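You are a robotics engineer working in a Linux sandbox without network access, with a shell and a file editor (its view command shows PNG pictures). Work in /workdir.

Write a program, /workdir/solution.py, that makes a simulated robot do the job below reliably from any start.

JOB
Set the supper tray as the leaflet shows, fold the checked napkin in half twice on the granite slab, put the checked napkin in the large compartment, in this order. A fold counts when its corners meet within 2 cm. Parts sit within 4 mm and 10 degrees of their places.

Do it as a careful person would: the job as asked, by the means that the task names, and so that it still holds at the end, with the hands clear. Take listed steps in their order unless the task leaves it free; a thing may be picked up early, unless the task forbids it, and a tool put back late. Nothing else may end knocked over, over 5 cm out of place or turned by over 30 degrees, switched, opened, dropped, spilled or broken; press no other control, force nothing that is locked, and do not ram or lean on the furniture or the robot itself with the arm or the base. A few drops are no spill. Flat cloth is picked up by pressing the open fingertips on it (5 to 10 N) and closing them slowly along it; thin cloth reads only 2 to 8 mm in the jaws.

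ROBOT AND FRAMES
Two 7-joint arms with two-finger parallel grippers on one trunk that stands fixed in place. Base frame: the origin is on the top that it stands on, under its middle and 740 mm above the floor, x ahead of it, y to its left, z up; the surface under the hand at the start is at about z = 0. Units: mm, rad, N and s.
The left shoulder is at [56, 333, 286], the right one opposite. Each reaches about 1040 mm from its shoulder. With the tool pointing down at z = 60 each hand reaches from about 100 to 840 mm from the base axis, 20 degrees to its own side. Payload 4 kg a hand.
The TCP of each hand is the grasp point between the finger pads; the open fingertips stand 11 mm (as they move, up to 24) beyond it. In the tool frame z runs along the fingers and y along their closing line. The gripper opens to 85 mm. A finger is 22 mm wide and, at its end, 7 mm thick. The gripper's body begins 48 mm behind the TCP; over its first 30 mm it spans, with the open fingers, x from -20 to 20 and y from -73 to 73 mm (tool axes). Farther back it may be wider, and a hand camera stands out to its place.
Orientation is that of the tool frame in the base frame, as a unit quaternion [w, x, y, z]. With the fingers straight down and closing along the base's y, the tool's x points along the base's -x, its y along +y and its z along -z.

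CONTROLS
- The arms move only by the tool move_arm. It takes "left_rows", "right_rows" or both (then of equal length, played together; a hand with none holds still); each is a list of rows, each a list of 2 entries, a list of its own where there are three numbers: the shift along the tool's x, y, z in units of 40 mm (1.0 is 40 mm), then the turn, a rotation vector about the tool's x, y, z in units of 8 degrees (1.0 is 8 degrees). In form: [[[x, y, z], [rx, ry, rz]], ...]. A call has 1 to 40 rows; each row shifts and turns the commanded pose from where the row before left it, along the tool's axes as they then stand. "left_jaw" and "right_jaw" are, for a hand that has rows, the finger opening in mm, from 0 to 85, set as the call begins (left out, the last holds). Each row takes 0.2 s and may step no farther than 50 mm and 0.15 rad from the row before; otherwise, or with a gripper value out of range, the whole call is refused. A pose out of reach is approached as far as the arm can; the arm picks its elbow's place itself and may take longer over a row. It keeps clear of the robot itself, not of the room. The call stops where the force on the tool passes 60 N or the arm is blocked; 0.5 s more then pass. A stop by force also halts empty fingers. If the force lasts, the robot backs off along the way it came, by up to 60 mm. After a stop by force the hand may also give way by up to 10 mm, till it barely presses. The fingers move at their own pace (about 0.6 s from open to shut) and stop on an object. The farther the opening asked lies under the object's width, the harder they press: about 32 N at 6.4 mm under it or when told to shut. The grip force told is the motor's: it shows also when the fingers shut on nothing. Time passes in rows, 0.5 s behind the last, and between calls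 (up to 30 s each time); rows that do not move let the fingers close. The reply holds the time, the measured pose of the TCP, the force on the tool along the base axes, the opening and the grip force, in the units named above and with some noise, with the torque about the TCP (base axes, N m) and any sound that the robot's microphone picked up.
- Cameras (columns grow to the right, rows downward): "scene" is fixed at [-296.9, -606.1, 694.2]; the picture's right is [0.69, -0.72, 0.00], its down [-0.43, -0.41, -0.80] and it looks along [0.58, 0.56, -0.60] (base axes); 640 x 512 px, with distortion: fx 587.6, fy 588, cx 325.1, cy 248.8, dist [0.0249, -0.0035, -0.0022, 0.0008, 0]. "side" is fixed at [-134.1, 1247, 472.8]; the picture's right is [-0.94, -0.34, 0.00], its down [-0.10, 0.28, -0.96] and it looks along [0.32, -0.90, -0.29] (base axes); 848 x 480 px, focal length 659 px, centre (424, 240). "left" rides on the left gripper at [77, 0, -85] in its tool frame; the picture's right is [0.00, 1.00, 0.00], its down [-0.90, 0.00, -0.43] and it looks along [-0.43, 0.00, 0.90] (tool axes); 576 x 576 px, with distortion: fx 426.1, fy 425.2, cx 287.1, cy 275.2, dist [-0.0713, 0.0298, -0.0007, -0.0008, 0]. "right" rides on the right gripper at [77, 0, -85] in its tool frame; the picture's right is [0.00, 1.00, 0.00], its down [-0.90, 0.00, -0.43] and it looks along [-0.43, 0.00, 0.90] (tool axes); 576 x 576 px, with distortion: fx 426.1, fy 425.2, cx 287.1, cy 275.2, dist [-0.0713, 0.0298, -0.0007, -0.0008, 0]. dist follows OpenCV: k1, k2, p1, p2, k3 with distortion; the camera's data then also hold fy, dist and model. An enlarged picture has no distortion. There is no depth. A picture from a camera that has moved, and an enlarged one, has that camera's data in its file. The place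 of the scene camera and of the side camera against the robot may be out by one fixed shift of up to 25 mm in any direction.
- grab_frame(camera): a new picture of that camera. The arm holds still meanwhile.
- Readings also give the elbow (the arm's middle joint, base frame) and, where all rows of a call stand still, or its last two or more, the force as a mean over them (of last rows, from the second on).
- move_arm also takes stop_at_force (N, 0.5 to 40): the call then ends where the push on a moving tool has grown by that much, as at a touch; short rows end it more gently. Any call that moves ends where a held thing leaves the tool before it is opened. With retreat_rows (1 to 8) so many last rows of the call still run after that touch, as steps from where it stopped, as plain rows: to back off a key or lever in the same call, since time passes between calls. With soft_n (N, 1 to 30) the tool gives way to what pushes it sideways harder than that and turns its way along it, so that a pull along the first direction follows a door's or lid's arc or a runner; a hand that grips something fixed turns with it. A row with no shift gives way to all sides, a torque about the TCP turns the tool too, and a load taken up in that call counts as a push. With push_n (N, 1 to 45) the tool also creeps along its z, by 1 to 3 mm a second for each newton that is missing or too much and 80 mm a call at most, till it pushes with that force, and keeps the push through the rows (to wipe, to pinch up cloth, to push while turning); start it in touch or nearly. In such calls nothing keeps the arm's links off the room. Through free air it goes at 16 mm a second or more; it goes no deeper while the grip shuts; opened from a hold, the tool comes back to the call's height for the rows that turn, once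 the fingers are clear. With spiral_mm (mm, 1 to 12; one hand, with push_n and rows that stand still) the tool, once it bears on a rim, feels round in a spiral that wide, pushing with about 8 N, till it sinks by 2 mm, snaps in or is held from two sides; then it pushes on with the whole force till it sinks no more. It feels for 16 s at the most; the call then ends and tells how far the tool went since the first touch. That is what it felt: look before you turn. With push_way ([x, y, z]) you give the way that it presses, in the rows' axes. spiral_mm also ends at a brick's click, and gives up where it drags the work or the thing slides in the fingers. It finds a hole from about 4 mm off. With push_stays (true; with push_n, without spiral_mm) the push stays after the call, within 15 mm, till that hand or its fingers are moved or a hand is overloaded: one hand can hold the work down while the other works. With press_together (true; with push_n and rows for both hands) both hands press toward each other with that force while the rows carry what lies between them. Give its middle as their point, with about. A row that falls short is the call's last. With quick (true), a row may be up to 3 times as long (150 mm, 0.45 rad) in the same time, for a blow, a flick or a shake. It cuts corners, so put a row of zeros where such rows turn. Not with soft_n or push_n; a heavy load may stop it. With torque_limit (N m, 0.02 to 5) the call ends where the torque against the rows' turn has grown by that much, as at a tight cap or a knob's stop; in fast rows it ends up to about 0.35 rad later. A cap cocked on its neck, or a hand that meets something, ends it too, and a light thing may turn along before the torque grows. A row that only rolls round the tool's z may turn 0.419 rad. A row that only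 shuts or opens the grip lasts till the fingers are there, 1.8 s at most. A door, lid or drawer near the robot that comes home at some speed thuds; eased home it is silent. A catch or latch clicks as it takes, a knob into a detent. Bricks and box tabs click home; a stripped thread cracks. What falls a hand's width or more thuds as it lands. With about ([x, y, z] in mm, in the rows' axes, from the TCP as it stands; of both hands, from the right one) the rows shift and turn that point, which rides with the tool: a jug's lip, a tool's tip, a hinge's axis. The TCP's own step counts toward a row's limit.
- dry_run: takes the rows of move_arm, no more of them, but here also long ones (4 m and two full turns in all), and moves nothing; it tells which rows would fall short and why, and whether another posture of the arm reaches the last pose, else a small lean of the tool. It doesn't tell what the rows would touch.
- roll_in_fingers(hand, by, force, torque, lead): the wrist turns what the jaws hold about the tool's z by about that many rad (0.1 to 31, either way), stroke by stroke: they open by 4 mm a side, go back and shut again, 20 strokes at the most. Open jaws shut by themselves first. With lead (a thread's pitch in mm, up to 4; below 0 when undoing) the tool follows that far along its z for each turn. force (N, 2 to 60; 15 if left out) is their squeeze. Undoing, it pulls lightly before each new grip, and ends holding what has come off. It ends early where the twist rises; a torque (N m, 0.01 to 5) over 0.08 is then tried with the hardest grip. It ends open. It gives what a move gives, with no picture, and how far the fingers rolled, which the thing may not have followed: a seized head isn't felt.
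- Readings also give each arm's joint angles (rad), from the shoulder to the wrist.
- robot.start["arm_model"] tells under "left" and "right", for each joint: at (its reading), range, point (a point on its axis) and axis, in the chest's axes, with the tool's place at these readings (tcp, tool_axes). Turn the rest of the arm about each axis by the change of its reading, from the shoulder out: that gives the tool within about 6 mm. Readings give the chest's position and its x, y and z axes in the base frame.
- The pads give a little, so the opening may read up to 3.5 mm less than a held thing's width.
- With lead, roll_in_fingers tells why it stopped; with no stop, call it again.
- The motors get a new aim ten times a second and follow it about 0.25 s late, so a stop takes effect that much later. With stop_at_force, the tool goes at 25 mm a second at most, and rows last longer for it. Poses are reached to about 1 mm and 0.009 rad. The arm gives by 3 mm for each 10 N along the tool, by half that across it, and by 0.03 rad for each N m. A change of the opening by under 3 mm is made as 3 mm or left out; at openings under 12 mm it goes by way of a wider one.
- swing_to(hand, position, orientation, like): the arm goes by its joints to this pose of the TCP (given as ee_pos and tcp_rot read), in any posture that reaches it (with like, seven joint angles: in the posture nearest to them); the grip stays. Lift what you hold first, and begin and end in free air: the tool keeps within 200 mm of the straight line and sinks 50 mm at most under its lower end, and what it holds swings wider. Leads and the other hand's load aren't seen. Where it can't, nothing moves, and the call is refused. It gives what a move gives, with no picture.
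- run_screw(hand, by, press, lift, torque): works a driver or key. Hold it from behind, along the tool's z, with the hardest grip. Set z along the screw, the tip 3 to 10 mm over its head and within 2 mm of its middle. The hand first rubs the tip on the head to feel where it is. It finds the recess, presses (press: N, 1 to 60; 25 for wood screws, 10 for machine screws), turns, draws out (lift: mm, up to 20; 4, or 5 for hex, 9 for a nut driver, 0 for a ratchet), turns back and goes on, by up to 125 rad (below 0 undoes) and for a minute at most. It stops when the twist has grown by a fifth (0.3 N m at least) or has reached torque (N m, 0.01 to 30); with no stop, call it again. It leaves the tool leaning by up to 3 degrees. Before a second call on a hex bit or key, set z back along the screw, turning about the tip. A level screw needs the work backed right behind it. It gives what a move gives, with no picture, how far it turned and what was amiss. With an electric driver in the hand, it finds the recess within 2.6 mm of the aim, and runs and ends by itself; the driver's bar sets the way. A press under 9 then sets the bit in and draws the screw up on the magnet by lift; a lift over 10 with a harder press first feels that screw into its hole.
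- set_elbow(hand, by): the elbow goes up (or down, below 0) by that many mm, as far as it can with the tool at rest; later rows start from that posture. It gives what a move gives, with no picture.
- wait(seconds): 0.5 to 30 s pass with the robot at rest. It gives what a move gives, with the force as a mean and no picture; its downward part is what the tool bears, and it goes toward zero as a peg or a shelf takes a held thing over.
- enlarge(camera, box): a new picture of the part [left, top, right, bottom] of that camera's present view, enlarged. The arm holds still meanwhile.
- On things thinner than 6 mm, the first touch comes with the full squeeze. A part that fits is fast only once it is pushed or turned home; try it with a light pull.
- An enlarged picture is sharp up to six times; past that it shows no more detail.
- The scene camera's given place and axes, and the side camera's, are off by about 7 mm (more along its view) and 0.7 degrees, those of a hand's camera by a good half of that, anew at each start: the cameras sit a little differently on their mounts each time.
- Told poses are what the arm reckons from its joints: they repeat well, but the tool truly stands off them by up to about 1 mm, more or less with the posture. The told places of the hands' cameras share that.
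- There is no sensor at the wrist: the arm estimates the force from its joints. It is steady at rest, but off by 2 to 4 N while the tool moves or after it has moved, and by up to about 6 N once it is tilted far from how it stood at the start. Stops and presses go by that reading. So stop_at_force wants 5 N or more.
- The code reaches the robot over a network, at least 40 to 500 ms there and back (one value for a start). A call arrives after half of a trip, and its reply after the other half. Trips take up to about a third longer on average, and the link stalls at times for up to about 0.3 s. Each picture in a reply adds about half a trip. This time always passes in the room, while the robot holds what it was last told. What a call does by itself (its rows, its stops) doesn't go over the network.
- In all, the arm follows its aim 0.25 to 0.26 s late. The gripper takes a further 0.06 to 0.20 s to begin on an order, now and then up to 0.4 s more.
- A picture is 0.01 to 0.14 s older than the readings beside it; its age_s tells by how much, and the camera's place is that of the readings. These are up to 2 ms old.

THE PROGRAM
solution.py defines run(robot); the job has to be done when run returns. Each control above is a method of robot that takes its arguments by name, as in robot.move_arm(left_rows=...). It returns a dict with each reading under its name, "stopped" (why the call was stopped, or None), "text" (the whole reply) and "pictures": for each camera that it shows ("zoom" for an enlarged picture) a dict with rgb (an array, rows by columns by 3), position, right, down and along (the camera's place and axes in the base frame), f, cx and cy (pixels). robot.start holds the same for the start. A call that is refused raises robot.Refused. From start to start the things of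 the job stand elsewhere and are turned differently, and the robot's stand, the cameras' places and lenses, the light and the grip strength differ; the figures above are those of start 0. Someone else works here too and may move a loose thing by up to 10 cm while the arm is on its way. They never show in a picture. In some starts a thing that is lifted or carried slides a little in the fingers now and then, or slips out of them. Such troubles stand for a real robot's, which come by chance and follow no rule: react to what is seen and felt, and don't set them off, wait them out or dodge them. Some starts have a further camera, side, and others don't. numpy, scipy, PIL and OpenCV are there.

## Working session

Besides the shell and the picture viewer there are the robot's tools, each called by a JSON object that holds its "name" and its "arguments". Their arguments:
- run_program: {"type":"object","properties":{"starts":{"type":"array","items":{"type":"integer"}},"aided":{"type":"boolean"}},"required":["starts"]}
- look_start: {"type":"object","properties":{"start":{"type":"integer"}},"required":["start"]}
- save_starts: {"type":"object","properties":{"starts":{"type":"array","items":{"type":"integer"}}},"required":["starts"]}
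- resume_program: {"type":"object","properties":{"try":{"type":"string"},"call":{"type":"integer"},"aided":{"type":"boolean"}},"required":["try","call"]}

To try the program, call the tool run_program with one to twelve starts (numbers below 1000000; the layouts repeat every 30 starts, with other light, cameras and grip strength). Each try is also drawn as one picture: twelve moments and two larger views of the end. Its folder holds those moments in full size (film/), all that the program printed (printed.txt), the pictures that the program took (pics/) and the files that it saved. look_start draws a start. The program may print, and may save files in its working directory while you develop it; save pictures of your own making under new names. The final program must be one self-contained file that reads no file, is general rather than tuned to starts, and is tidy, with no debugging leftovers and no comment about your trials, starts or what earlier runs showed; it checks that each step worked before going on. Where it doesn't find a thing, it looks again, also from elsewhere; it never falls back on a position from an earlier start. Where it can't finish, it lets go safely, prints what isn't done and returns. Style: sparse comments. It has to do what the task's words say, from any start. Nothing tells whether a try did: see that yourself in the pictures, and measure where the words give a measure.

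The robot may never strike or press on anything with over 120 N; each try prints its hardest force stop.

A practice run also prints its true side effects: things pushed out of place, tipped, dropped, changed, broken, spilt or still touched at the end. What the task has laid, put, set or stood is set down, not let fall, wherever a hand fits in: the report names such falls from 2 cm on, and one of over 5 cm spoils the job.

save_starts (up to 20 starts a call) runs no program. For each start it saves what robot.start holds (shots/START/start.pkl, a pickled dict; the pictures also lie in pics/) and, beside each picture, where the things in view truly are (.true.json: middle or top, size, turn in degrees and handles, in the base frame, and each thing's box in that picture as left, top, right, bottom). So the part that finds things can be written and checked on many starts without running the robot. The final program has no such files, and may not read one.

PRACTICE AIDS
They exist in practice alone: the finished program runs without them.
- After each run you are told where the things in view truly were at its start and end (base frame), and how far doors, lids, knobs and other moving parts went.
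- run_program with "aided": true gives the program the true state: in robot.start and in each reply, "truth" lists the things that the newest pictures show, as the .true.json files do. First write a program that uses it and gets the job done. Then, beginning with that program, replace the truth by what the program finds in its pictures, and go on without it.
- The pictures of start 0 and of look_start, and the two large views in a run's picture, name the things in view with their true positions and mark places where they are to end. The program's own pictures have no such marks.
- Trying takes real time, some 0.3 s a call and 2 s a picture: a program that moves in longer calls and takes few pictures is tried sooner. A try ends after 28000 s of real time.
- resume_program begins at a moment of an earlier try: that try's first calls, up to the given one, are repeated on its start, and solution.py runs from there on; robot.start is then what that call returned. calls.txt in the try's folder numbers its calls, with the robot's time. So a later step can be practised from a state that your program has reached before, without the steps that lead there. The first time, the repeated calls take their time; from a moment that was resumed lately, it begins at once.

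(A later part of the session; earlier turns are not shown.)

```bash
cd /workdir; ls dev tmp | head -120; wc -l dev/*.py; cat dev/a_motion.py
```

```text
dev:
a_motion.py
b_view.py
c_cloth.py
d_parts.py
e_setting.py
kin_test.py
x1.py
x10.py
x11.py
x12.py
x13.py
x14.py
x15.py
x16.py
x17.py
x18.py
x19.py
x2.py
x20.py
x21.py
x3.py
x4.py
x5.py
x6.py
x7.py
x8.py
x9.py
xl.py
xlib.py
xm.py
xn.py
xp.py

tmp:
an19.py
build.sh
build2.sh
crop.py
log.txt
m1.png
m2.png
m3.png
mk.sh
mk2.sh
mk_start3960
mk_start3961
mk_start3962
mk_start3963
mk_start3967
mk_start3973
mk_start3983
mk_start4323
mk_start4413
mk_start4443
mk_start4473
mk_start4503
mk_start4533
mk_start4563
mk_start4593
mk_start4623
mk_start4683
mk_start4713
mk_start4743
mk_start4773
mk_start4803
mk_start4833
mk_start4863
mk_start4893
mk_start4923
mk_start4953
mk_start4983
mk_start5013
mk_start5040
mk_start5070
mk_start5100
mk_start5130
mk_start5160
mk_start5191
mk_start5223
mk_start5253
mk_start5283
mk_start5311
mk_start5343
mk_start5371
mk_start5400
mk_start5401
mk_start5403
mk_start5404
mk_start5406
mk_start5407
mk_start5410
mk_start5411
mk_start5413
mk_start5414
mk_start5421
mk_start5423
mock.py
mont.py
mounts.pkl
r1.txt
r2.txt
reach.py
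runm.py
s2.sh
s3.sh
s4.sh
sl.py
sum.sh
t.py
t1.py
t10.py
t11.py
t12.py
t13.py
t14.py
t15.py
t16.py
t2.py
t3.py
   382 dev/a_motion.py
   205 dev/b_view.py
    66 dev/c_cloth.py
    47 dev/d_parts.py
   105 dev/e_setting.py
    39 dev/kin_test.py
    38 dev/x1.py
    69 dev/x10.py
    54 dev/x11.py
    57 dev/x12.py
    54 dev/x13.py
    44 dev/x14.py
    60 dev/x15.py
    66 dev/x16.py
    70 dev/x17.py
    66 dev/x18.py
    64 dev/x19.py
    23 dev/x2.py
     5 dev/x20.py
    51 dev/x21.py
    15 dev/x3.py
    15 dev/x4.py
    20 dev/x5.py
    26 dev/x6.py
    31 dev/x7.py
    37 dev/x8.py
    30 dev/x9.py
   192 dev/xl.py
    91 dev/xlib.py
    49 dev/xm.py
   130 dev/xn.py
    23 dev/xp.py
  2224 total
from functools import lru_cache
from itertools import product

import cv2
import numpy as np
from scipy import ndimage
from scipy.optimize import least_squares
from scipy.spatial.transform import Rotation

UP = np.array([0.0, 0.0, 1.0])
TOOL_DOWN = np.diag([-1.0, 1.0, -1.0])
STILL = [[0.0, 0.0, 0.0], [0.0, 0.0, 0.0]]
TIP = 24.0  # closed fingertips beyond the TCP
CAMERA = np.array([77.0, 0.0, -85.0])
CAMERA_AXES = Rotation.from_matrix(np.array([[0, 1, 0], [-0.903, 0, -0.43], [-0.43, 0, 0.903]]).T).as_matrix()

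# The tray in its own frame: x runs toward the rings, y toward the largest of them.
TRAY = (165.0, 140.0, 18.0)
TRAY_FLOOR, RING_TOP = 6.0, 16.2
RINGS = {"cup": (105.0, 88.0, 36.4), "dish": (105.0, 5.0, 27.0),
         "salt": (86.0, -58.0, 22.5), "pepper": (128.0, -105.0, 22.5)}
SLAB_TOP = 8.0
LEAFLET = 210  # half its width


class Trouble(Exception):
    """A step that did not work out."""


def unit(v):
    v = np.asarray(v, float)
    return v / max(np.linalg.norm(v), 1e-9)


def norm(v):
    return float(np.linalg.norm(v))


def at(xy, z):
    return np.array([xy[0], xy[1], z], float)


def heading(v):
    return float(np.degrees(np.arctan2(v[1], v[0])))


def way(degrees):
    return np.array([np.cos(np.radians(degrees)), np.sin(np.radians(degrees)), 0.0])


def wrap(degrees):
    return (degrees + 180.0) % 360.0 - 180.0


def turn(axis, degrees):
    return Rotation.from_rotvec(unit(axis) * np.radians(degrees)).as_matrix()


def tool(yaw, pitch=0.0):
    """Fingers down with the camera facing `yaw`; pitch swings the fingertips that way."""
    return turn(UP, yaw) @ turn([0, -1, 0], pitch) @ TOOL_DOWN


def compose(a, b):
    return a[0] + a[1] @ b[0], a[1] @ b[1]


def inverse(pose):
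    return -pose[1].T @ pose[0], pose[1].T


def raised(pose, by):
    return pose[0] + by * UP, pose[1]


def reach_of_tips(gap):
    return float(np.interp(gap, [0, 20, 40, 60, 85], [23.7, 23.9, 21.9, 18.5, 10.6]))


def disc(radius):
    return cv2.getStructuringElement(cv2.MORPH_ELLIPSE, (2 * radius + 1,) * 2)


def hand_boxes(gap):
    """Fingers, linkage, palm, camera and wrist as boxes in the tool frame."""
    tip, half = reach_of_tips(gap), gap / 2
    finger = [((-11, 11), (half, half + 7.5), (tip - 17, tip)),
              ((-12, 12), (half, half + 19), (tip - 42, tip - 17)),
              ((-19, 19), (half * 0.6, 46 + half * 0.64), (-80, tip - 42))]
    mirrored = [(x, (-y[1], -y[0]), z) for x, y, z in finger]
    return finger + mirrored + [((-32, 32), (-42, 42), (-150, -58)), ((45, 112), (-28, 28), (-135, -68)),
                                ((-46, 46), (-46, 46), (-350, -150)), ((40, 90), (-46, 46), (-190, -140))]


@lru_cache(maxsize=None)
def hand_points(gap):
    points = []
    for box in hand_boxes(gap):
        step = 8 if box[2][1] > -20 else 14 if box[2][1] > -50 else 28
        lines = [np.linspace(a, b, int(np.ceil((b - a) / step)) + 1) for a, b in box]
        points += [p for p in product(*lines) if any(v in ends for v, ends in zip(p, box))]
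    return np.array(points)


def subdivide(pose, poses, step, twist=0.13):
    """The poses with enough others between them to keep each step short."""
    p0, r0 = pose
    out = []
    for p1, r1 in poses:
        rot = Rotation.from_matrix(r0.T @ r1).as_rotvec()
        n = int(max(1, np.ceil(norm(p1 - p0) / step), np.ceil(norm(rot) / twist)))
        between = Rotation.from_rotvec(np.arange(1, n + 1)[:, None] / n * rot).as_matrix()
        out += [(p0 + (p1 - p0) * (i + 1) / n, r0 @ between[i]) for i in range(n)]
        p0, r0 = p1, r1
    return out


class Room:
    """What the hands have to keep clear of."""

    def __init__(self):
        self.posts = {"trunk": [((0, 0), 52, 115), ((48, 11), 26, 115), ((48, -11), 26, 115), ((-50, 0), 70, 900)]}
        self.leaflets = []
        self.tray = None

    def distance(self, points, spare=()):
        x, y, z = points[..., 0], points[..., 1], points[..., 2]
        found = [np.maximum(np.hypot(x - place[0], y - place[1]) - radius, z - top)
                 for name, posts in self.posts.items() if name not in spare for place, radius, top in posts]
        for foot, yaw, half in self.leaflets:
            back, aside = (points - foot) @ way(yaw), np.abs((points - foot) @ way(yaw + 90))
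            found += [np.maximum.reduce([0.44 * z - 0.9 * back, aside - half, z - 268]) - 6, 185 - back]
        if self.tray is not None and "tray" not in spare:
            local = np.abs((points - at(self.tray, 0)) @ turn(UP, self.tray[2]))
            found.append(np.maximum.reduce([local[..., 0] - TRAY[0], local[..., 1] - TRAY[1], z - TRAY[2]]))
        if "table" not in spare:
            found.append(z - 11)
        return np.minimum.reduce(found)

    def clearance(self, poses, gap, spare=(), load=None):
        shape = hand_points(int(np.ceil(gap / 5) * 5))
        shape = shape if load is None else np.vstack([shape, load])
        return min(float(self.distance(shape @ r.T + p, spare).min()) for p, r in poses)


class Chain:
    """Kinematics of one arm, for many postures at once."""

    def __init__(self, start, side):
        model = start["arm_model"][side]
        origin, chest = np.array(start["chest position"]), np.array(start["chest axes"])
        self.rest = np.array(model["at"])
        self.limits = np.array(model["range"])
        self.points = np.array(model["point"]) @ chest + origin
        self.axes = np.array([unit(a) for a in model["axis"]]) @ chest
        self.tcp = np.array(model["tcp"]) @ chest + origin
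        self.frame = Rotation.from_matrix((np.array(model["tool_axes"]) @ chest).T).as_matrix()
        self.skews = [np.cross(np.eye(3), a) for a in self.axes]
        self.base, self.shoulder = self.points[:2]

    def forward(self, q):
        r, t = np.tile(np.eye(3), (len(q), 1, 1)), np.zeros((len(q), 3))
        points, axes = np.zeros((2, len(q), 7, 3))
        for i, k in enumerate(self.skews):
            points[:, i], axes[:, i] = r @ self.points[i] + t, r @ self.axes[i]
            d = (q[:, i] - self.rest[i])[:, None, None]
            r = r @ (np.eye(3) + np.sin(d) * k + (1 - np.cos(d)) * (k @ k))
            t = points[:, i] - r @ self.points[i]
        return r @ self.tcp + t, r @ self.frame, points, axes

    def approach(self, q, pose, rounds):
        """Least joint motion toward a pose, as the arm's own controller goes."""
        for i in range(rounds + 1):
            p, r, points, axes = self.forward(q)
            error = np.hstack([(pose[0] - p) / 300,
                               Rotation.from_matrix(pose[1] @ r.transpose(0, 2, 1)).as_rotvec()])
            if i == rounds:
                return q, np.linalg.norm(error, axis=1) * 300, points
            jac = np.concatenate([np.cross(axes, p[:, None] - points) / 300, axes], axis=2)
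            gram = jac.transpose(0, 2, 1) @ jac + 1e-4 * np.eye(6)
            dq = (jac @ np.linalg.solve(gram, error[..., None]))[..., 0]
            q = q + dq / np.maximum(1, np.abs(dq).max(axis=1, keepdims=True) / 0.4)

    def strain(self, q, miss, points):
        """0 for an easy posture; 1 and more is not to be used."""
        room = np.minimum(q - self.limits[:, 0], self.limits[:, 1] - q)
        room[:, 3] = np.minimum(room[:, 3], (q[:, 3] - 0.25) / 2)
        tight = np.array([0.35, 0.25, 0.35, 0.03, 0.35, 0.08, 0.35])
        easy = np.array([0.9, 0.8, 0.9, 0.14, 0.9, 0.3, 0.8])
        joints = np.clip((easy - room) / (easy - tight), 0, None).max(axis=1)
        elbow = np.clip((520 - points[:, 3, 2]) / 260, 0, None)
        return np.maximum.reduce([joints, elbow, np.clip(miss / 2 - 0.5, 0, None)])

    def stretch(self, pose):
        """A quick guess at the strain, from the wrist's distance to the shoulder."""
        span = norm(pose[0] - 310 * pose[1][:, 2] - self.shoulder)
        return max((330 - span) / 85, (span - 620) / 95, 0)

    def postures(self, pose):
        wrist = pose[0] - 310 * pose[1][:, 2] - self.base
        lean = heading(np.cross(self.axes[1], UP))
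        q1 = self.rest[0] + np.radians(wrap(heading(wrist) - lean)) * np.sign(self.axes[0, 2])
        seeds = np.array([[q1 + 0.5 * s * k, 0.6, s, 1.6, 0.0, q6, q7] for s, k in
                          ((0, 0), (0.7, 1), (0.7, -1), (-0.7, 1), (-0.7, -1))
                          for q6 in (0.9, -0.4) for q7 in (-1.5, 1.5)])
        q, miss, points = self.approach(seeds, pose, 22)
        q = np.radians(wrap(np.degrees(q)))
        return q[(self.strain(q, miss, points) < 1) & (q[:, 1] > -0.6)]

    def follow(self, q, poses, spare=0):
        """The worst strain on the way through the poses but the first few, from each posture in q."""
        worst = np.zeros(len(q))
        for i, pose in enumerate(poses):
            before = q
            q, miss, points = self.approach(q, pose, 2)
            if i < min(spare, len(poses) - 1):
                continue
            jump = np.clip(np.abs(q - before).max(axis=1) / 0.35 - 1, 0, None)
            worst = np.maximum.reduce([worst, self.strain(q, miss, points), jump])
            if worst.min() >= 1:
                break
        return worst

    def plan(self, poses, near):
        """The posture from which the poses are followed best, and its strain."""
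        q = self.postures(poses[0])
        if not len(q):
            return None, np.inf
        strain = self.follow(q, subdivide(poses[0], poses, 40))
        rank = strain + 0.02 * np.linalg.norm(q - near, axis=1) + 0.08 * np.abs(q[:, 2]) + 9 * (strain >= 1)
        best = int(np.argmin(rank))
        return q[best], float(strain[best])


class Hand:
    """One arm with its gripper and camera."""

    def __init__(self, robot, readings, room, side):
        self.robot, self.readings, self.room, self.side = robot, readings, room, side
        self.chain = Chain(robot.start, side)
        self.mount, self.wood = np.zeros(6), None
        room.posts[side] = [(self.chain.base, 55, 360)]

    def read(self, name):
        return np.array(self.readings[f"{self.side}_{name}"], float)

    @property
    def pose(self):
        w, x, y, z = self.read("tcp_rot")
        return self.read("ee_pos"), Rotation.from_quat([x, y, z, w]).as_matrix()

    @property
    def joints(self):
        return self.read("joint angles")

    @property
    def gap(self):
        return float(self.read("finger_gap"))

    def call(self, control, **arguments):
        reply = getattr(self.robot, control)(**arguments)
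        self.readings.update(reply)
        return reply

    def rows(self, rows, jaw=None, **options):
        if jaw is not None:
            options[f"{self.side}_jaw"] = float(np.clip(jaw, 0, 85))
        return self.call("move_arm", **{f"{self.side}_rows": rows}, **options)

    def stay(self, count=1, **options):
        return self.rows([STILL] * count, **options)

    def move(self, poses, step=40.0, settle=0, **options):
        """Through the poses in straight lines; returns why it was stopped, or None."""
        p0, r0 = self.pose
        rows = []
        for p, r in subdivide((p0, r0), poses, step):
            spin = np.degrees(Rotation.from_matrix(r0.T @ r).as_rotvec())
            rows.append([(r0.T @ (p - p0) / 40).tolist(), (spin / 8).tolist()])
            p0, r0 = p, r
        rows += [STILL] * settle
        for i in range(0, len(rows), 40):
            reply = self.rows(rows[i:i + 40], **options)
            if reply["stopped"]:
                return reply["stopped"]
            if "out of reach" in reply["text"] and norm(self.pose[0] - p0) > 4:
                return "out of reach"
        return None

    def swing(self, pose, q):
        x, y, z, w = Rotation.from_matrix(pose[1]).as_quat()
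        return self.call("swing_to", hand=self.side, position=pose[0].tolist(),
                         orientation=[w, x, y, z], like=q.tolist())

    def polar(self, pose):
        """A pose as seen from the arm's base: bearing, radius, height, yaw and lean."""
        p, r = pose
        bearing = heading(p - self.chain.base)
        r = turn(UP, -bearing) @ r
        lean = unit(np.cross(r[:, 2], UP)) * np.degrees(np.arccos(np.clip(-r[2, 2], -1, 1)))
        yaw = heading((turn(lean, -norm(lean)) @ r)[:, 0])
        return np.array([bearing, norm((p - self.chain.base)[:2]), p[2], yaw, lean[0], lean[1]])

    def cartesian(self, polar):
        bearing, radius, z, yaw, *lean = polar
        return (at(self.chain.base + radius * way(bearing), z),
                turn(UP, bearing) @ turn([*lean, 0], norm(lean)) @ tool(yaw + 180))

    def arc(self, a, b):
        count = int(np.abs((b - a) / [8, 80, 80, 20, 12, 12]).max()) + 1
        return [self.cartesian(a + (b - a) * i / count) for i in range(count + 1)]

    def travel(self, poses, jaw=None):
        """Takes the empty hand to the first pose, in a posture that can follow the others."""
        gap = max(self.gap, jaw or 0)
        here, there = self.polar(self.pose), self.polar(poses[0])
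        limit = np.clip(self.chain.plan(poses, self.joints)[1] + 0.15, 0.6, 0.97)

        def over(polar, z, inward=False):
            radius = np.clip(polar[1], 340, 480) if inward else polar[1]
            return np.array([polar[0], radius, max(z, polar[2]), polar[3], *(polar[4:] * (not inward))])

        def free(path):
            ends = min(self.room.clearance([pose], gap) for pose in (path[0], path[-1]))
            return self.room.clearance(subdivide(path[0], path, 30), gap) > min(15, ends - 2)

        out = [self.pose] + self.arc(over(here, min(here[2] + 70, 190)), over(here, 350, True))
        back = self.arc(over(there, 350, True), over(there, min(there[2] + 70, 190))) + poses[:1]
        paths = [[self.pose] + self.arc(over(here, z), over(there, z)) + poses[:1] for z in (100, 150, 230, 330)]
        paths.append(out + self.arc(over(here, 350, True), over(there, 350, True)) + back)
        for path in paths:
            steps = subdivide(path[0], path + poses[1:], 40)
            if free(path) and self.chain.follow(self.joints[None], steps, 3)[0] < limit:
                break
        else:
            q, strain = self.chain.plan(back + poses[1:], self.joints)
            if strain >= 1:
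                back = [(at(poses[0][0], max(poses[0][0][2], 200)), poses[0][1]), poses[0]]
                q, strain = self.chain.plan(back + poses[1:], self.joints)
            if q is None or not free(back) or not free(out):
                raise Trouble("no free way for the arm")
            self.move(out)
            try:
                self.swing(back[0], q)
            except self.robot.Refused as error:
                raise Trouble("the arm can't swing there") from error
            path = back
        stop = self.move(path, step=45, jaw=jaw)
        if stop:
            raise Trouble(f"the arm was stopped on its way: {stop}")

    def easiest(self, options, gap, spare=(), margin=4.0):
        """Of (cost, poses, ...) options the best one that is free and in reach, or None."""
        best, least = None, np.inf
        for option in sorted(options, key=lambda o: o[0]):
            if option[0] >= least:
                break
            if self.room.clearance(option[1], gap, spare) > margin:
                strain = self.chain.plan(option[1], self.joints)[1]
                if strain < 0.95 and option[0] + max(strain - 0.3, 0) < least:
                    best, least = option, option[0] + max(strain - 0.3, 0)
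        return best

    def picture(self):
        return View(self.call("grab_frame", camera=self.side)["pictures"][self.side], self.mount, self.gap, self.wood)

    def look_at(self, target, distance, yaws=range(0, 360, 30), leans=(0, 12, 25, 40), raise_by=12.0):
        """A picture with the target above the fingers, from as nearly overhead as can be."""
        aside = np.cross(UP, unit(at(target - self.chain.base, 0)))
        options = []
        for yaw, lean, sign in product(yaws, leans, (-1, 1)):
            if lean or sign > 0:
                tilt = turn(aside, sign * lean)
                r = tilt @ tool(yaw, raise_by - 25.5)
                p = target + distance * tilt[:, 2] - r @ CAMERA
                spin = abs(self.polar((p, r))[3] - self.polar(self.pose)[3])
                options.append((lean / 60 + spin / 900, [(p, r)]))
        best = self.easiest(options, 85, margin=22)
        if best is None:
            raise Trouble("no place to look from")
        self.travel(best[1], jaw=85)
        return self.picture()
```

```bash
cd /workdir; cat dev/b_view.py
```

```text
class View:
    """A picture with the place and the lens of its camera."""

    def __init__(self, picture, mount=None, gap=None, wood=None):
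        self.wood = wood
        self.rgb = np.ascontiguousarray(picture["rgb"], np.uint8)
        axes = np.array([picture["right"], picture["down"], picture["along"]], float)
        self.told = np.array(picture["position"], float), Rotation.from_matrix(axes.T).as_matrix()
        self.focal = np.array([picture["f"], picture.get("fy", picture["f"])], float)
        self.centre = np.array([picture["cx"], picture["cy"]], float) - 0.5
        self.dist = np.array(picture.get("dist", np.zeros(5)), float)
        self.seat(np.zeros(6) if mount is None else mount)
        self.free = np.ones(self.rgb.shape[:2], np.uint8)
        if gap is not None:
            for box in hand_boxes(gap)[:7]:
                corners = (np.array(list(product(*box))) - CAMERA) @ CAMERA_AXES
                self.hide(corners @ self.told[1].T + self.told[0], 9)
        self.free = cv2.erode(self.free, disc(1), borderValue=0)

    def hide(self, points, margin=4):
        """Leaves out what a convex body covers."""
        if ((points - self.position) @ self.axes[:, 2]).min() > 5:
            hull = cv2.convexHull(self.project(points).astype(np.int32))
            cv2.fillConvexPoly(self.free, hull, 0)
            cv2.polylines(self.free, [hull], True, 0, 2 * margin)

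    def seat(self, mount):
        """Corrects the told place by a shift and a turn (degrees) in the camera's axes."""
        self.position = self.told[0] + self.told[1] @ mount[:3]
        self.axes = self.told[1] @ Rotation.from_rotvec(np.radians(mount[3:])).as_matrix()

    def project(self, points):
        local = (np.asarray(points, float) - self.position) @ self.axes
        xy = local[..., :2] / np.maximum(local[..., 2:], 1.0)
        x, y = xy[..., 0], xy[..., 1]
        r2 = np.minimum(x * x + y * y, 1.6)
        k1, k2, p1, p2, k3 = self.dist
        radial = 1 + r2 * (k1 + r2 * (k2 + r2 * k3))
        bent = np.stack([x * radial + 2 * p1 * x * y + p2 * (r2 + 2 * x * x),
                         y * radial + 2 * p2 * x * y + p1 * (r2 + 2 * y * y)], axis=-1)
        return np.clip(bent * self.focal + self.centre, -9999, 9999)

    def rays(self, pixels):
        flat = ((np.asarray(pixels, float) - self.centre) / self.focal).reshape(-1, 1, 2)
        xy = cv2.undistortPoints(flat, np.eye(3), self.dist).reshape(np.shape(pixels))
        return np.concatenate([xy, np.ones_like(xy[..., :1])], axis=-1) @ self.axes.T

    def locate(self, pixels, z):
        """Where the pixels' rays meet the level z."""
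        rays = self.rays(pixels)
        return self.position + rays * ((z - self.position[2]) / np.minimum(rays[..., 2:], -1e-3))

    def sample(self, points, image=None):
        image = self.rgb if image is None else image
        pixels = self.project(points).astype(np.float32)
        return cv2.remap(image, pixels[..., 0], pixels[..., 1], cv2.INTER_LINEAR)

    def colours(self, blur=0.6):
        return cv2.GaussianBlur(self.rgb.astype(np.float32), (0, 0), blur) + 1

    def balanced(self, blur=0.6):
        """The colours as shares of the table's."""
        return self.colours(blur) / self.wood

    def across(self, points, normals, axis=UP):
        """The pixels of edges that lie square to `axis`, and their normals in the picture."""
        pixels = self.project(points)
        tangents = self.project(points + np.cross(axis, normals)) - pixels
        across = tangents[:, ::-1] * [1, -1] / np.maximum(np.linalg.norm(tangents, axis=1), 1e-6)[:, None]
        return pixels, across * np.sign(np.sum((self.project(points + normals) - pixels) * across, axis=1))[:, None]


def hues(rgb):
    """Red against green and green against blue."""
    return np.log(rgb[..., 0] / rgb[..., 1]), np.log(rgb[..., 1] / rgb[..., 2])


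def wood_colour(views):
    """The commonest warm colour, which is the table's."""
    rgb = np.vstack([view.colours(1.5)[view.free > 0][::7] for view in views])
    a, b = hues(rgb)
    near = (a > 0.1) & (a < 0.6) & (b > 0.33) & (b < 1.0) & (rgb[:, 1] > 0.5 * np.percentile(rgb[:, 1], 80))
    for _ in range(4):
        near = (np.hypot(a - np.median(a[near]), b - np.median(b[near])) < 0.12) & (rgb[:, 1] > 45)
    return np.median(rgb[near], axis=0)


def grid(centre, yaw, half, step=1.0):
    """Points on the level of `centre`; rows run along `yaw`, columns across it."""
    a, b = (np.arange(-h, h + step / 2, step) for h in np.broadcast_to(half, 2))
    return centre + a[:, None, None] * way(yaw) + b[None, :, None] * way(yaw + 90)


def find_edges(view, image, pixels, across, reach):
    """Where `image` falls most steeply along each normal, and how steeply (0 where it is hidden)."""
    steps = np.arange(-reach - 2, reach + 2.1, 0.5)
    line = (pixels[:, None] + steps[:, None] * across[:, None]).astype(np.float32)
    seen, profile = (cv2.remap(i, line[..., 0], line[..., 1], cv2.INTER_LINEAR) for i in (view.free, image))
    fall = -2 * ndimage.gaussian_filter1d(profile, 1.5, order=1, axis=1, mode="nearest")
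    best = np.argmax((fall * (1 - 0.4 * (steps / (reach + 1)) ** 2))[:, 3:-3], axis=1) + 3
    rows = np.arange(len(best))
    a, b, c = (fall[rows, best + k] for k in (-1, 0, 1))
    offset = steps[best] + 0.5 * np.clip(0.5 * (a - c) / np.minimum(a - 2 * b + c, -1e-6), -1, 1)
    return pixels + offset[:, None] * across, b * seen[rows, best] * seen[:, len(steps) // 2]


def tray_edges():
    """Top edges of the rim and the rings, their outward normals and which side is light."""
    edges = []
    for sign, t in product((1, -1), np.linspace(-0.95, 0.95, 30)):
        edges.append([sign * TRAY[0], t * TRAY[1], TRAY[2], sign, 0, 0, -1])
        edges.append([t * TRAY[0], sign * TRAY[1], TRAY[2], 0, sign, 0, -1])
    for (x, y, radius), angle in product(RINGS.values(), range(0, 360, 10)):
        edges.append([*(at((x, y), RING_TOP) + radius * way(angle)), *way(angle), 1])
        edges.append([*(at((x, y), RING_TOP) + (radius - 4.3) * way(angle)), *-way(angle), 1])
    edges = np.array(edges)
    return edges[:, :3], edges[:, 3:6], edges[:, 6:]


def fit_tray(views, place, mount, calibrate, reaches=(14, 8, 5, 3, 2)):
    """The tray's (x, y, yaw), the camera's seat on its mount, and the share of edges met."""
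    points, normals, light = tray_edges()
    images = []
    for view in views:
        rgb = view.colours()
        images.append((rgb[..., 1] - 0.8 * rgb[..., 2]) * 2 / np.percentile(rgb[view.free > 0, 1], 70))

    def placed(x):
        for view in views:
            view.seat(x[3:] if calibrate else mount)
        return points @ turn(UP, x[2]).T + at(x, 0)

    def misses(x):
        world = placed(x)
        parts = [np.sum((view.project(world[use]) - pixels) * across, axis=1)
                 for view, (use, pixels, across) in zip(views, found)]
        return np.concatenate(parts + ([x[3:] / [1.5, 1.5, 1.5, 0.15, 0.15, 0.15]] if calibrate else []))

    x = np.concatenate([place, mount]) if calibrate else np.array(place, float)
    for reach in reaches:
        world, outward, found, expected = placed(x), normals @ turn(UP, x[2]).T, [], 0
        for view, image in zip(views, images):
            pixels, across = view.across(world, outward * light)
            pixels, steep = find_edges(view, image, pixels, across, reach)
            bare = (np.sum((world - view.position) * outward, axis=1) > 0) & (steep != 0)
            use = bare & (steep > 0.035)
            expected += bare.sum()
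            found.append((use, pixels[use], across[use]))
        if sum(f[0].sum() for f in found) < 40:
            return np.array(place, float), mount, 0.0
        x = least_squares(misses, x, loss="soft_l1" if reach > 5 else "cauchy", f_scale=reach / 4, max_nfev=15).x
    return x[:3], x[3:] if calibrate else mount, float(np.sum(np.abs(misses(x)) < 1.3) / expected)


def mosaic(views, points):
    """The table seen from above, each spot from the nearest view; NaN where none shows it."""
    nearest, plan = np.full(points.shape[:2], np.inf), np.full(points.shape, np.nan, np.float32)
    for view in views:
        distance = np.where(view.sample(points, view.free) > 0, np.linalg.norm(points - view.position, axis=-1), np.inf)
        plan[distance < nearest] = view.sample(points, view.balanced(1.0))[distance < nearest]
        nearest = np.minimum(nearest, distance)
    return plan


def peaks(score, count, apart):
    """Indices of the highest local maxima."""
    tops = np.argwhere((score >= ndimage.maximum_filter(score, apart)) & (score > 0))
    return [tuple(i) for i in tops[np.argsort(-score[tuple(tops.T)])[:count]]]


def spot_tray(views):
    """Guesses (x, y, yaw) at the tray, the best first: a dark oblong with four light rings."""
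    points = grid(at((400, 0), TRAY[2]), 0, (519, 1200), 3)
    light = np.log(np.clip(np.nan_to_num(mosaic(views, points)[..., 1], nan=0.7), 0.25, 1.0))
    found = []
    for yaw in range(0, 360, 4):
        local = grid(np.zeros(3), -yaw, 237, 3)
        beyond = np.max(np.abs(local[..., :2]) - TRAY[:2], axis=-1)
        rings = np.min([np.abs(np.hypot(local[..., 0] - x, local[..., 1] - y) - r + 2) for x, y, r in RINGS.values()], 0)
        pairs = (np.abs(beyond - 10) < 8, np.abs(beyond + 10) < 8), (rings < 4, (np.abs(rings - 10) < 4) & (beyond < 0))
        rim, ring = (cv2.filter2D(light, -1, a / a.sum() - b / b.sum()) for a, b in pairs)
        score = np.minimum(rim, 3 * ring) + ring
        found += [(score[i], np.array([*points[i][:2], wrap(yaw)])) for i in peaks(score, 2, 40)]
    return [place for _, place in sorted(found, key=lambda f: -f[0])[:6]]


def spot_leaflets(views, tray):
    """The feet of the leaflets that stand behind the tray: middle, the way they face from, half width."""
    found = []
    for yaw in tray[2] + np.arange(-8, 9, 2):
        points = grid(at(tray, 4) + 260 * way(yaw), yaw, (110, 1100), 2)
        rgb = np.nan_to_num(mosaic(views, points), nan=1.0)
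        a, b = hues(rgb)
        paper = np.clip(-b / 0.25, 0, 1) * (a < -0.05) * (rgb[..., 1] > 0.4)
        behind, before = (np.roll(ndimage.uniform_filter(m, (3, LEAFLET + 1), mode="constant"), k, axis=0)
                          for m, k in ((paper, -2), (1.0 * (np.hypot(a, b) < 0.2), 2)))
        score = (behind * before)[:-2] * (np.arange(len(paper) - 2) > 1)[:, None]
        found += [(score[i], at(points[i], 0), yaw) for i in peaks(score, 2, (200, LEAFLET))]
    leaflets = []
    for score, foot, yaw in sorted(found, key=lambda f: -f[0]):
        if score > 0.4 and all(norm(foot - other[0]) > 2 * LEAFLET for other in leaflets):
            leaflets.append((foot, yaw, LEAFLET + 6))
    return leaflets
```

```bash
cd /workdir; cat dev/d_parts.py dev/e_setting.py; cat tmp/vl.py
```

```text
class Part:
    """A round part. Its pose is the middle of its foot and its turn."""

    def __init__(self, name, profile, tips, width, opening, rim=0.0, pitches=(0, 15, 30)):
        self.name, self.profile, self.pitches = name, profile, pitches
        self.tips, self.width, self.opening, self.rim = tips, width, opening, rim
        self.top = profile[-1][1]
        self.shape = np.array([r * way(a) + z * UP for r, z in profile for a in range(0, 360, 10)])
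        self.pose = None
        self.period = None
        self.under = ("cup",) if name == "cover" else ()

    def posts(self):
        return [(self.pose[0], max(r0, r1), self.pose[0][2] + z)
                for (r0, _), (r1, z) in zip(self.profile, self.profile[1:])]

    def grip_yaws(self):
        return range(0, 360, 15)


class Spoon(Part):
    """The spoon; its x runs toward the bowl."""

    def __init__(self):
        super().__init__("spoon", [(8, 0), (8, 12)], tips=2.0, width=11.5, opening=30, pitches=(0, 15, 30, 40))
        bowl = [[60.5 + 26 * c, 20 * s, z] for c, s, _ in map(way, range(0, 360, 20)) for z in (0, 12)]
        handle = [[x, y, z] for x in np.linspace(-86.5, 34, 9) for y in (-7, 7) for z in (0, 11)]
        self.shape = np.array(bowl + handle)
        self.period = 360

    def posts(self):
        p, r = self.pose
        return [(p + x * r[:, 0], 26 if x > 50 else 12, p[2] + 13) for x in (60, 20, -5, -30, -55, -78)]

    def grip_yaws(self):
        return heading(self.pose[1][:, 0]) + np.array([0, 180])


def make_parts():
    pot = [(16.6, 0), (16.6, 19), (13.8, 49), (11.3, 54)]
    parts = [Part("cup", [(30.7, 0), (30.7, 9), (41, 27), (41, 68)], 42, 4, 30, rim=39, pitches=(0, 15, 30, 42)),
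             Part("cover", [(36, 0), (42, 8), (42, 11), (11, 18), (11, 34)], 20, 21, 44),
             Part("dish", [(21.3, 0), (21.3, 8), (26, 32)], 15, 51, 72),
             Part("salt", pot, 15, 32, 54), Part("pepper", pot, 15, 32, 54), Spoon()]
    return {part.name: part for part in parts}


class Move:
    """A way to bring a part to its place: the hand, the part's pose in the tool frame, and its path."""

    LEVELS = np.array([34.0, 50.0, 76.0, 92.0, 120.0, 170.0])

    def __init__(self, hand, part, hold, goal):
        self.hand, self.part, self.hold, self.goal = hand, part, hold, goal
        self.path = None

    def tool_at(self, pose):
        return compose(pose, inverse(self.hold))

    def poses(self):
        start = self.tool_at(self.part.pose)
        hover = raised(start, self.part.top - self.part.tips + 28)
        return [hover, start] + [self.tool_at(pose) for pose in self.path + [self.goal]]

    def route(self, spin, via):
        """The lowest free path by way of a point, with the wrist turning by `spin`, and its cost."""
        (a, turned), b, room = self.part.pose, self.goal[0], self.hand.room
        legs = np.cumsum([0, norm((via - a)[:2]), norm((b - via)[:2])]) + [0, 1, 2]
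        run = np.linspace(0, legs[2], int((legs[2] + abs(spin)) / 20) + 2)
        feet = np.stack([np.interp(run, legs, [a[i], via[i], b[i]]) for i in (0, 1)] + [0 * run], axis=1)
        bearings = np.unwrap([heading(p - self.hand.chain.base) for p in feet], period=360)
        flat = [(p, turn(UP, yaw) @ turned) for p, yaw in zip(feet, bearings - bearings[0] + spin * run / legs[2])]
        shape = np.vstack([(hand_points(int(self.part.width)) - self.hold[0]) @ self.hold[1], self.part.shape])
        points = np.array([shape @ r.T + p for p, r in flat])
        clear = np.array([room.distance(points + z * UP, (self.part.name,)).min(axis=1) for z in self.LEVELS])
        first, last = np.searchsorted(self.LEVELS, [a[2] + 22, b[2] + 22])
        need = np.minimum.reduce([max(clear[first, 0] - 2, 1) + run / 6, max(clear[last, -1] - 2, 1) + run[::-1] / 6,
                                  np.full(len(run), 13)])
        free = clear >= need
        free[:first, 0] = free[:last, -1] = False
        if not free.any(axis=0).all():
            return np.inf, None
        heights = ndimage.maximum_filter1d(self.LEVELS[np.argmax(free, axis=0)], 3)
        return (heights - 29).mean() * legs[2], [raised(pose, z) for pose, z in zip(flat, heights)]

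    def find_path(self, spin):
        a, b = self.part.pose[0], self.goal[0]
        vias = [(a + b) / 2 + k * unit(np.cross(UP, b - a)) for k in (0, 70, -70, 150, -150)]
        vias += [b + 130 * way(k) for k in (120, 160, 200)] + [a + 90 * way(k) for k in (0, 180, 270)]
        routes = sorted((self.route(spin, via) for via in vias), key=lambda route: route[0])
        for _, self.path in routes[:4]:
            if self.path and self.hand.chain.plan(self.poses(), self.hand.joints)[1] < 0.9:
                return True
        return False


def grips(hand, part):
    """The free ways for a hand to take a part: cost and the part's pose in the tool frame."""
    found = []
    pitches = sorted({sign * p for p in part.pitches for sign in (1, -1)})
    for yaw, pitch, side in product(part.grip_yaws(), pitches, (1, -1) if part.rim else (0,)):
        r = tool(yaw, pitch)
        pad = part.pose[0] + side * part.rim * r[:, 1] + (part.tips - 10 * r[2, 2] + 11 * abs(r[2, 0])) * UP
        pose = pad - (reach_of_tips(part.width) - 10) * r[:, 2], r
        cost = stance(hand, part, pose, part.opening)
        if cost < np.inf:
            found.append((cost + abs(pitch) / 50, compose(inverse(pose), part.pose)))
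    return sorted(found, key=lambda f: f[0])


def stance(hand, part, pose, gap):
    """The cost of having the fingers at a part in this pose."""
    stretch = hand.chain.stretch(pose)
    if stretch >= 1:
        return np.inf
    room = hand.room.clearance([pose, raised(pose, 30)], gap, (part.name, "table", "tray", *part.under))
    return 0.6 * stretch + max(0.0, 1 - room / 22) if room > 3 else np.inf


def plan_move(hands, part, place, yaw):
    """The easiest way to take the part to a place, turned to `yaw` if its turn matters."""
    options = []
    for hand in hands:
        sweep = wrap(heading(place - hand.chain.base) - heading(part.pose[0] - hand.chain.base))
        if part.period:
            need = yaw - heading(part.pose[1][:, 0]) - sweep
            spins = [need % part.period + k * part.period for k in range(-3, 3)]
        else:
            spins = range(-180, 181, 30)
        for cost, hold in grips(hand, part):
            cost += 0.4 * (hand is not hands[0])
            options += [(cost + abs(spin) / 400, False, hand, hold, spin, sweep) for spin in spins if abs(spin) < 250]

    tried = []
    while options and len(tried) < 25:
        cost, judged, hand, hold, spin, sweep = options.pop(int(np.argmin([o[0] for o in options])))
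        move = Move(hand, part, hold, (place, turn(UP, spin + sweep) @ part.pose[1]))
        ends = move.tool_at(part.pose), move.tool_at(move.goal)
        if not judged:
            cost += stance(hand, part, ends[1], part.width + 16)
            if cost < np.inf:
                options.append((cost, True, hand, hold, spin, sweep))
            continue
        a, b = map(hand.polar, ends)
        b[3] = a[3] + spin
        if hand.chain.plan(hand.arc(a, b), hand.joints)[1] < 0.95:
            if move.find_path(spin):
                return move
            tried.append(move)
    return None
import json,cv2,numpy as np,glob,sys,pickle,time
for _f in sorted(glob.glob('/workdir/dev/[a-h]_*.py')): exec(open(_f).read())
sys.path.insert(0,'/workdir/tmp'); from mont import mont
np.set_printoptions(precision=1, suppress=True, linewidth=200)
def loadpic(f):
    j=json.load(open(f[:-4]+'.json')); j['rgb']=cv2.imread(f)[...,::-1]; return j
def plan_view(V,c,half,z,res=1.0):
    g=np.arange(-half,half,res); X,Y=np.meshgrid(c[0]-g,c[1]-g,indexing='ij')
    return np.ascontiguousarray(V.sample(np.stack([X,Y,np.full_like(X,z)],-1))[...,::-1])
def plan_px(P,c,half,res): P=np.atleast_2d(P); return np.stack([(c[1]+half-P[:,1])/res,(c[0]+half-P[:,0])/res],1).round().astype(np.int32)
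def pics(run): return sorted(f for f in glob.glob(f'/workdir/runs/{run}/pics/*.png') if '/000_' not in f)
def tagged(run):
    tags=[l.split()[1:] for l in open(f'/workdir/runs/{run}/log.txt') if l.startswith('PIC')]
    g=[f for f in pics(run) if 'zoom' not in f]
    if run.endswith('2880'): g=g[:17]+g[18:]
    return [(' '.join(t),f,'left' if 'left' in f else 'right') for t,f in zip(tags,g)]
def things(layout):
    T={}
    for f in glob.glob(f'/workdir/shots/{layout%30}/pics/*.true.json'):
        for t in json.load(open(f))['things']: T[t['name']]=t
    return T
NAMES=dict(cup='soup cup',cover='soup cup cover',dish='relish dish',salt='salt pot',pepper='pepper pot',spoon='beech soup spoon')
def records(run,tag=''):
    out=[]; files=iter(f for f in pics(run) if 'left' in f or 'right' in f)
    with open(f'/workdir/runs/{run}/views.pkl','rb') as f:
        while True:
            try: r=pickle.load(f)
            except EOFError: break
            r['file']=next(files,None); r['run']=run
            if r['tag'].startswith(tag) and r['file']: out.append(r)
    return out
def view_of(r,mount=None): return View(loadpic(r['file']),r['mount'] if mount is None else mount,r['gap'])
def runs(*nn): return [d.split('/')[-1] for n in nn for d in sorted(glob.glob(f'/workdir/runs/{n}_*')) if glob.glob(d+'/views.pkl')]
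def tpose(r,n):
    t=r['truth'][NAMES[n]]; return at(t['centre'],t['foot_top_z'][0]),turn(UP,t['yaw']+90)
def woods(run):
    S=records(run,'survey'); return {s:wood_colour([view_of(r) for r in S if r['side']==s]) for s in {r['side'] for r in S}}
def views_of(run,tag,W=None):
    W=W or woods(run); out=[]
    for r in records(run,tag): v=view_of(r); v.wood=W[r['side']]; v.rec=r; out.append(v)
    return out
```

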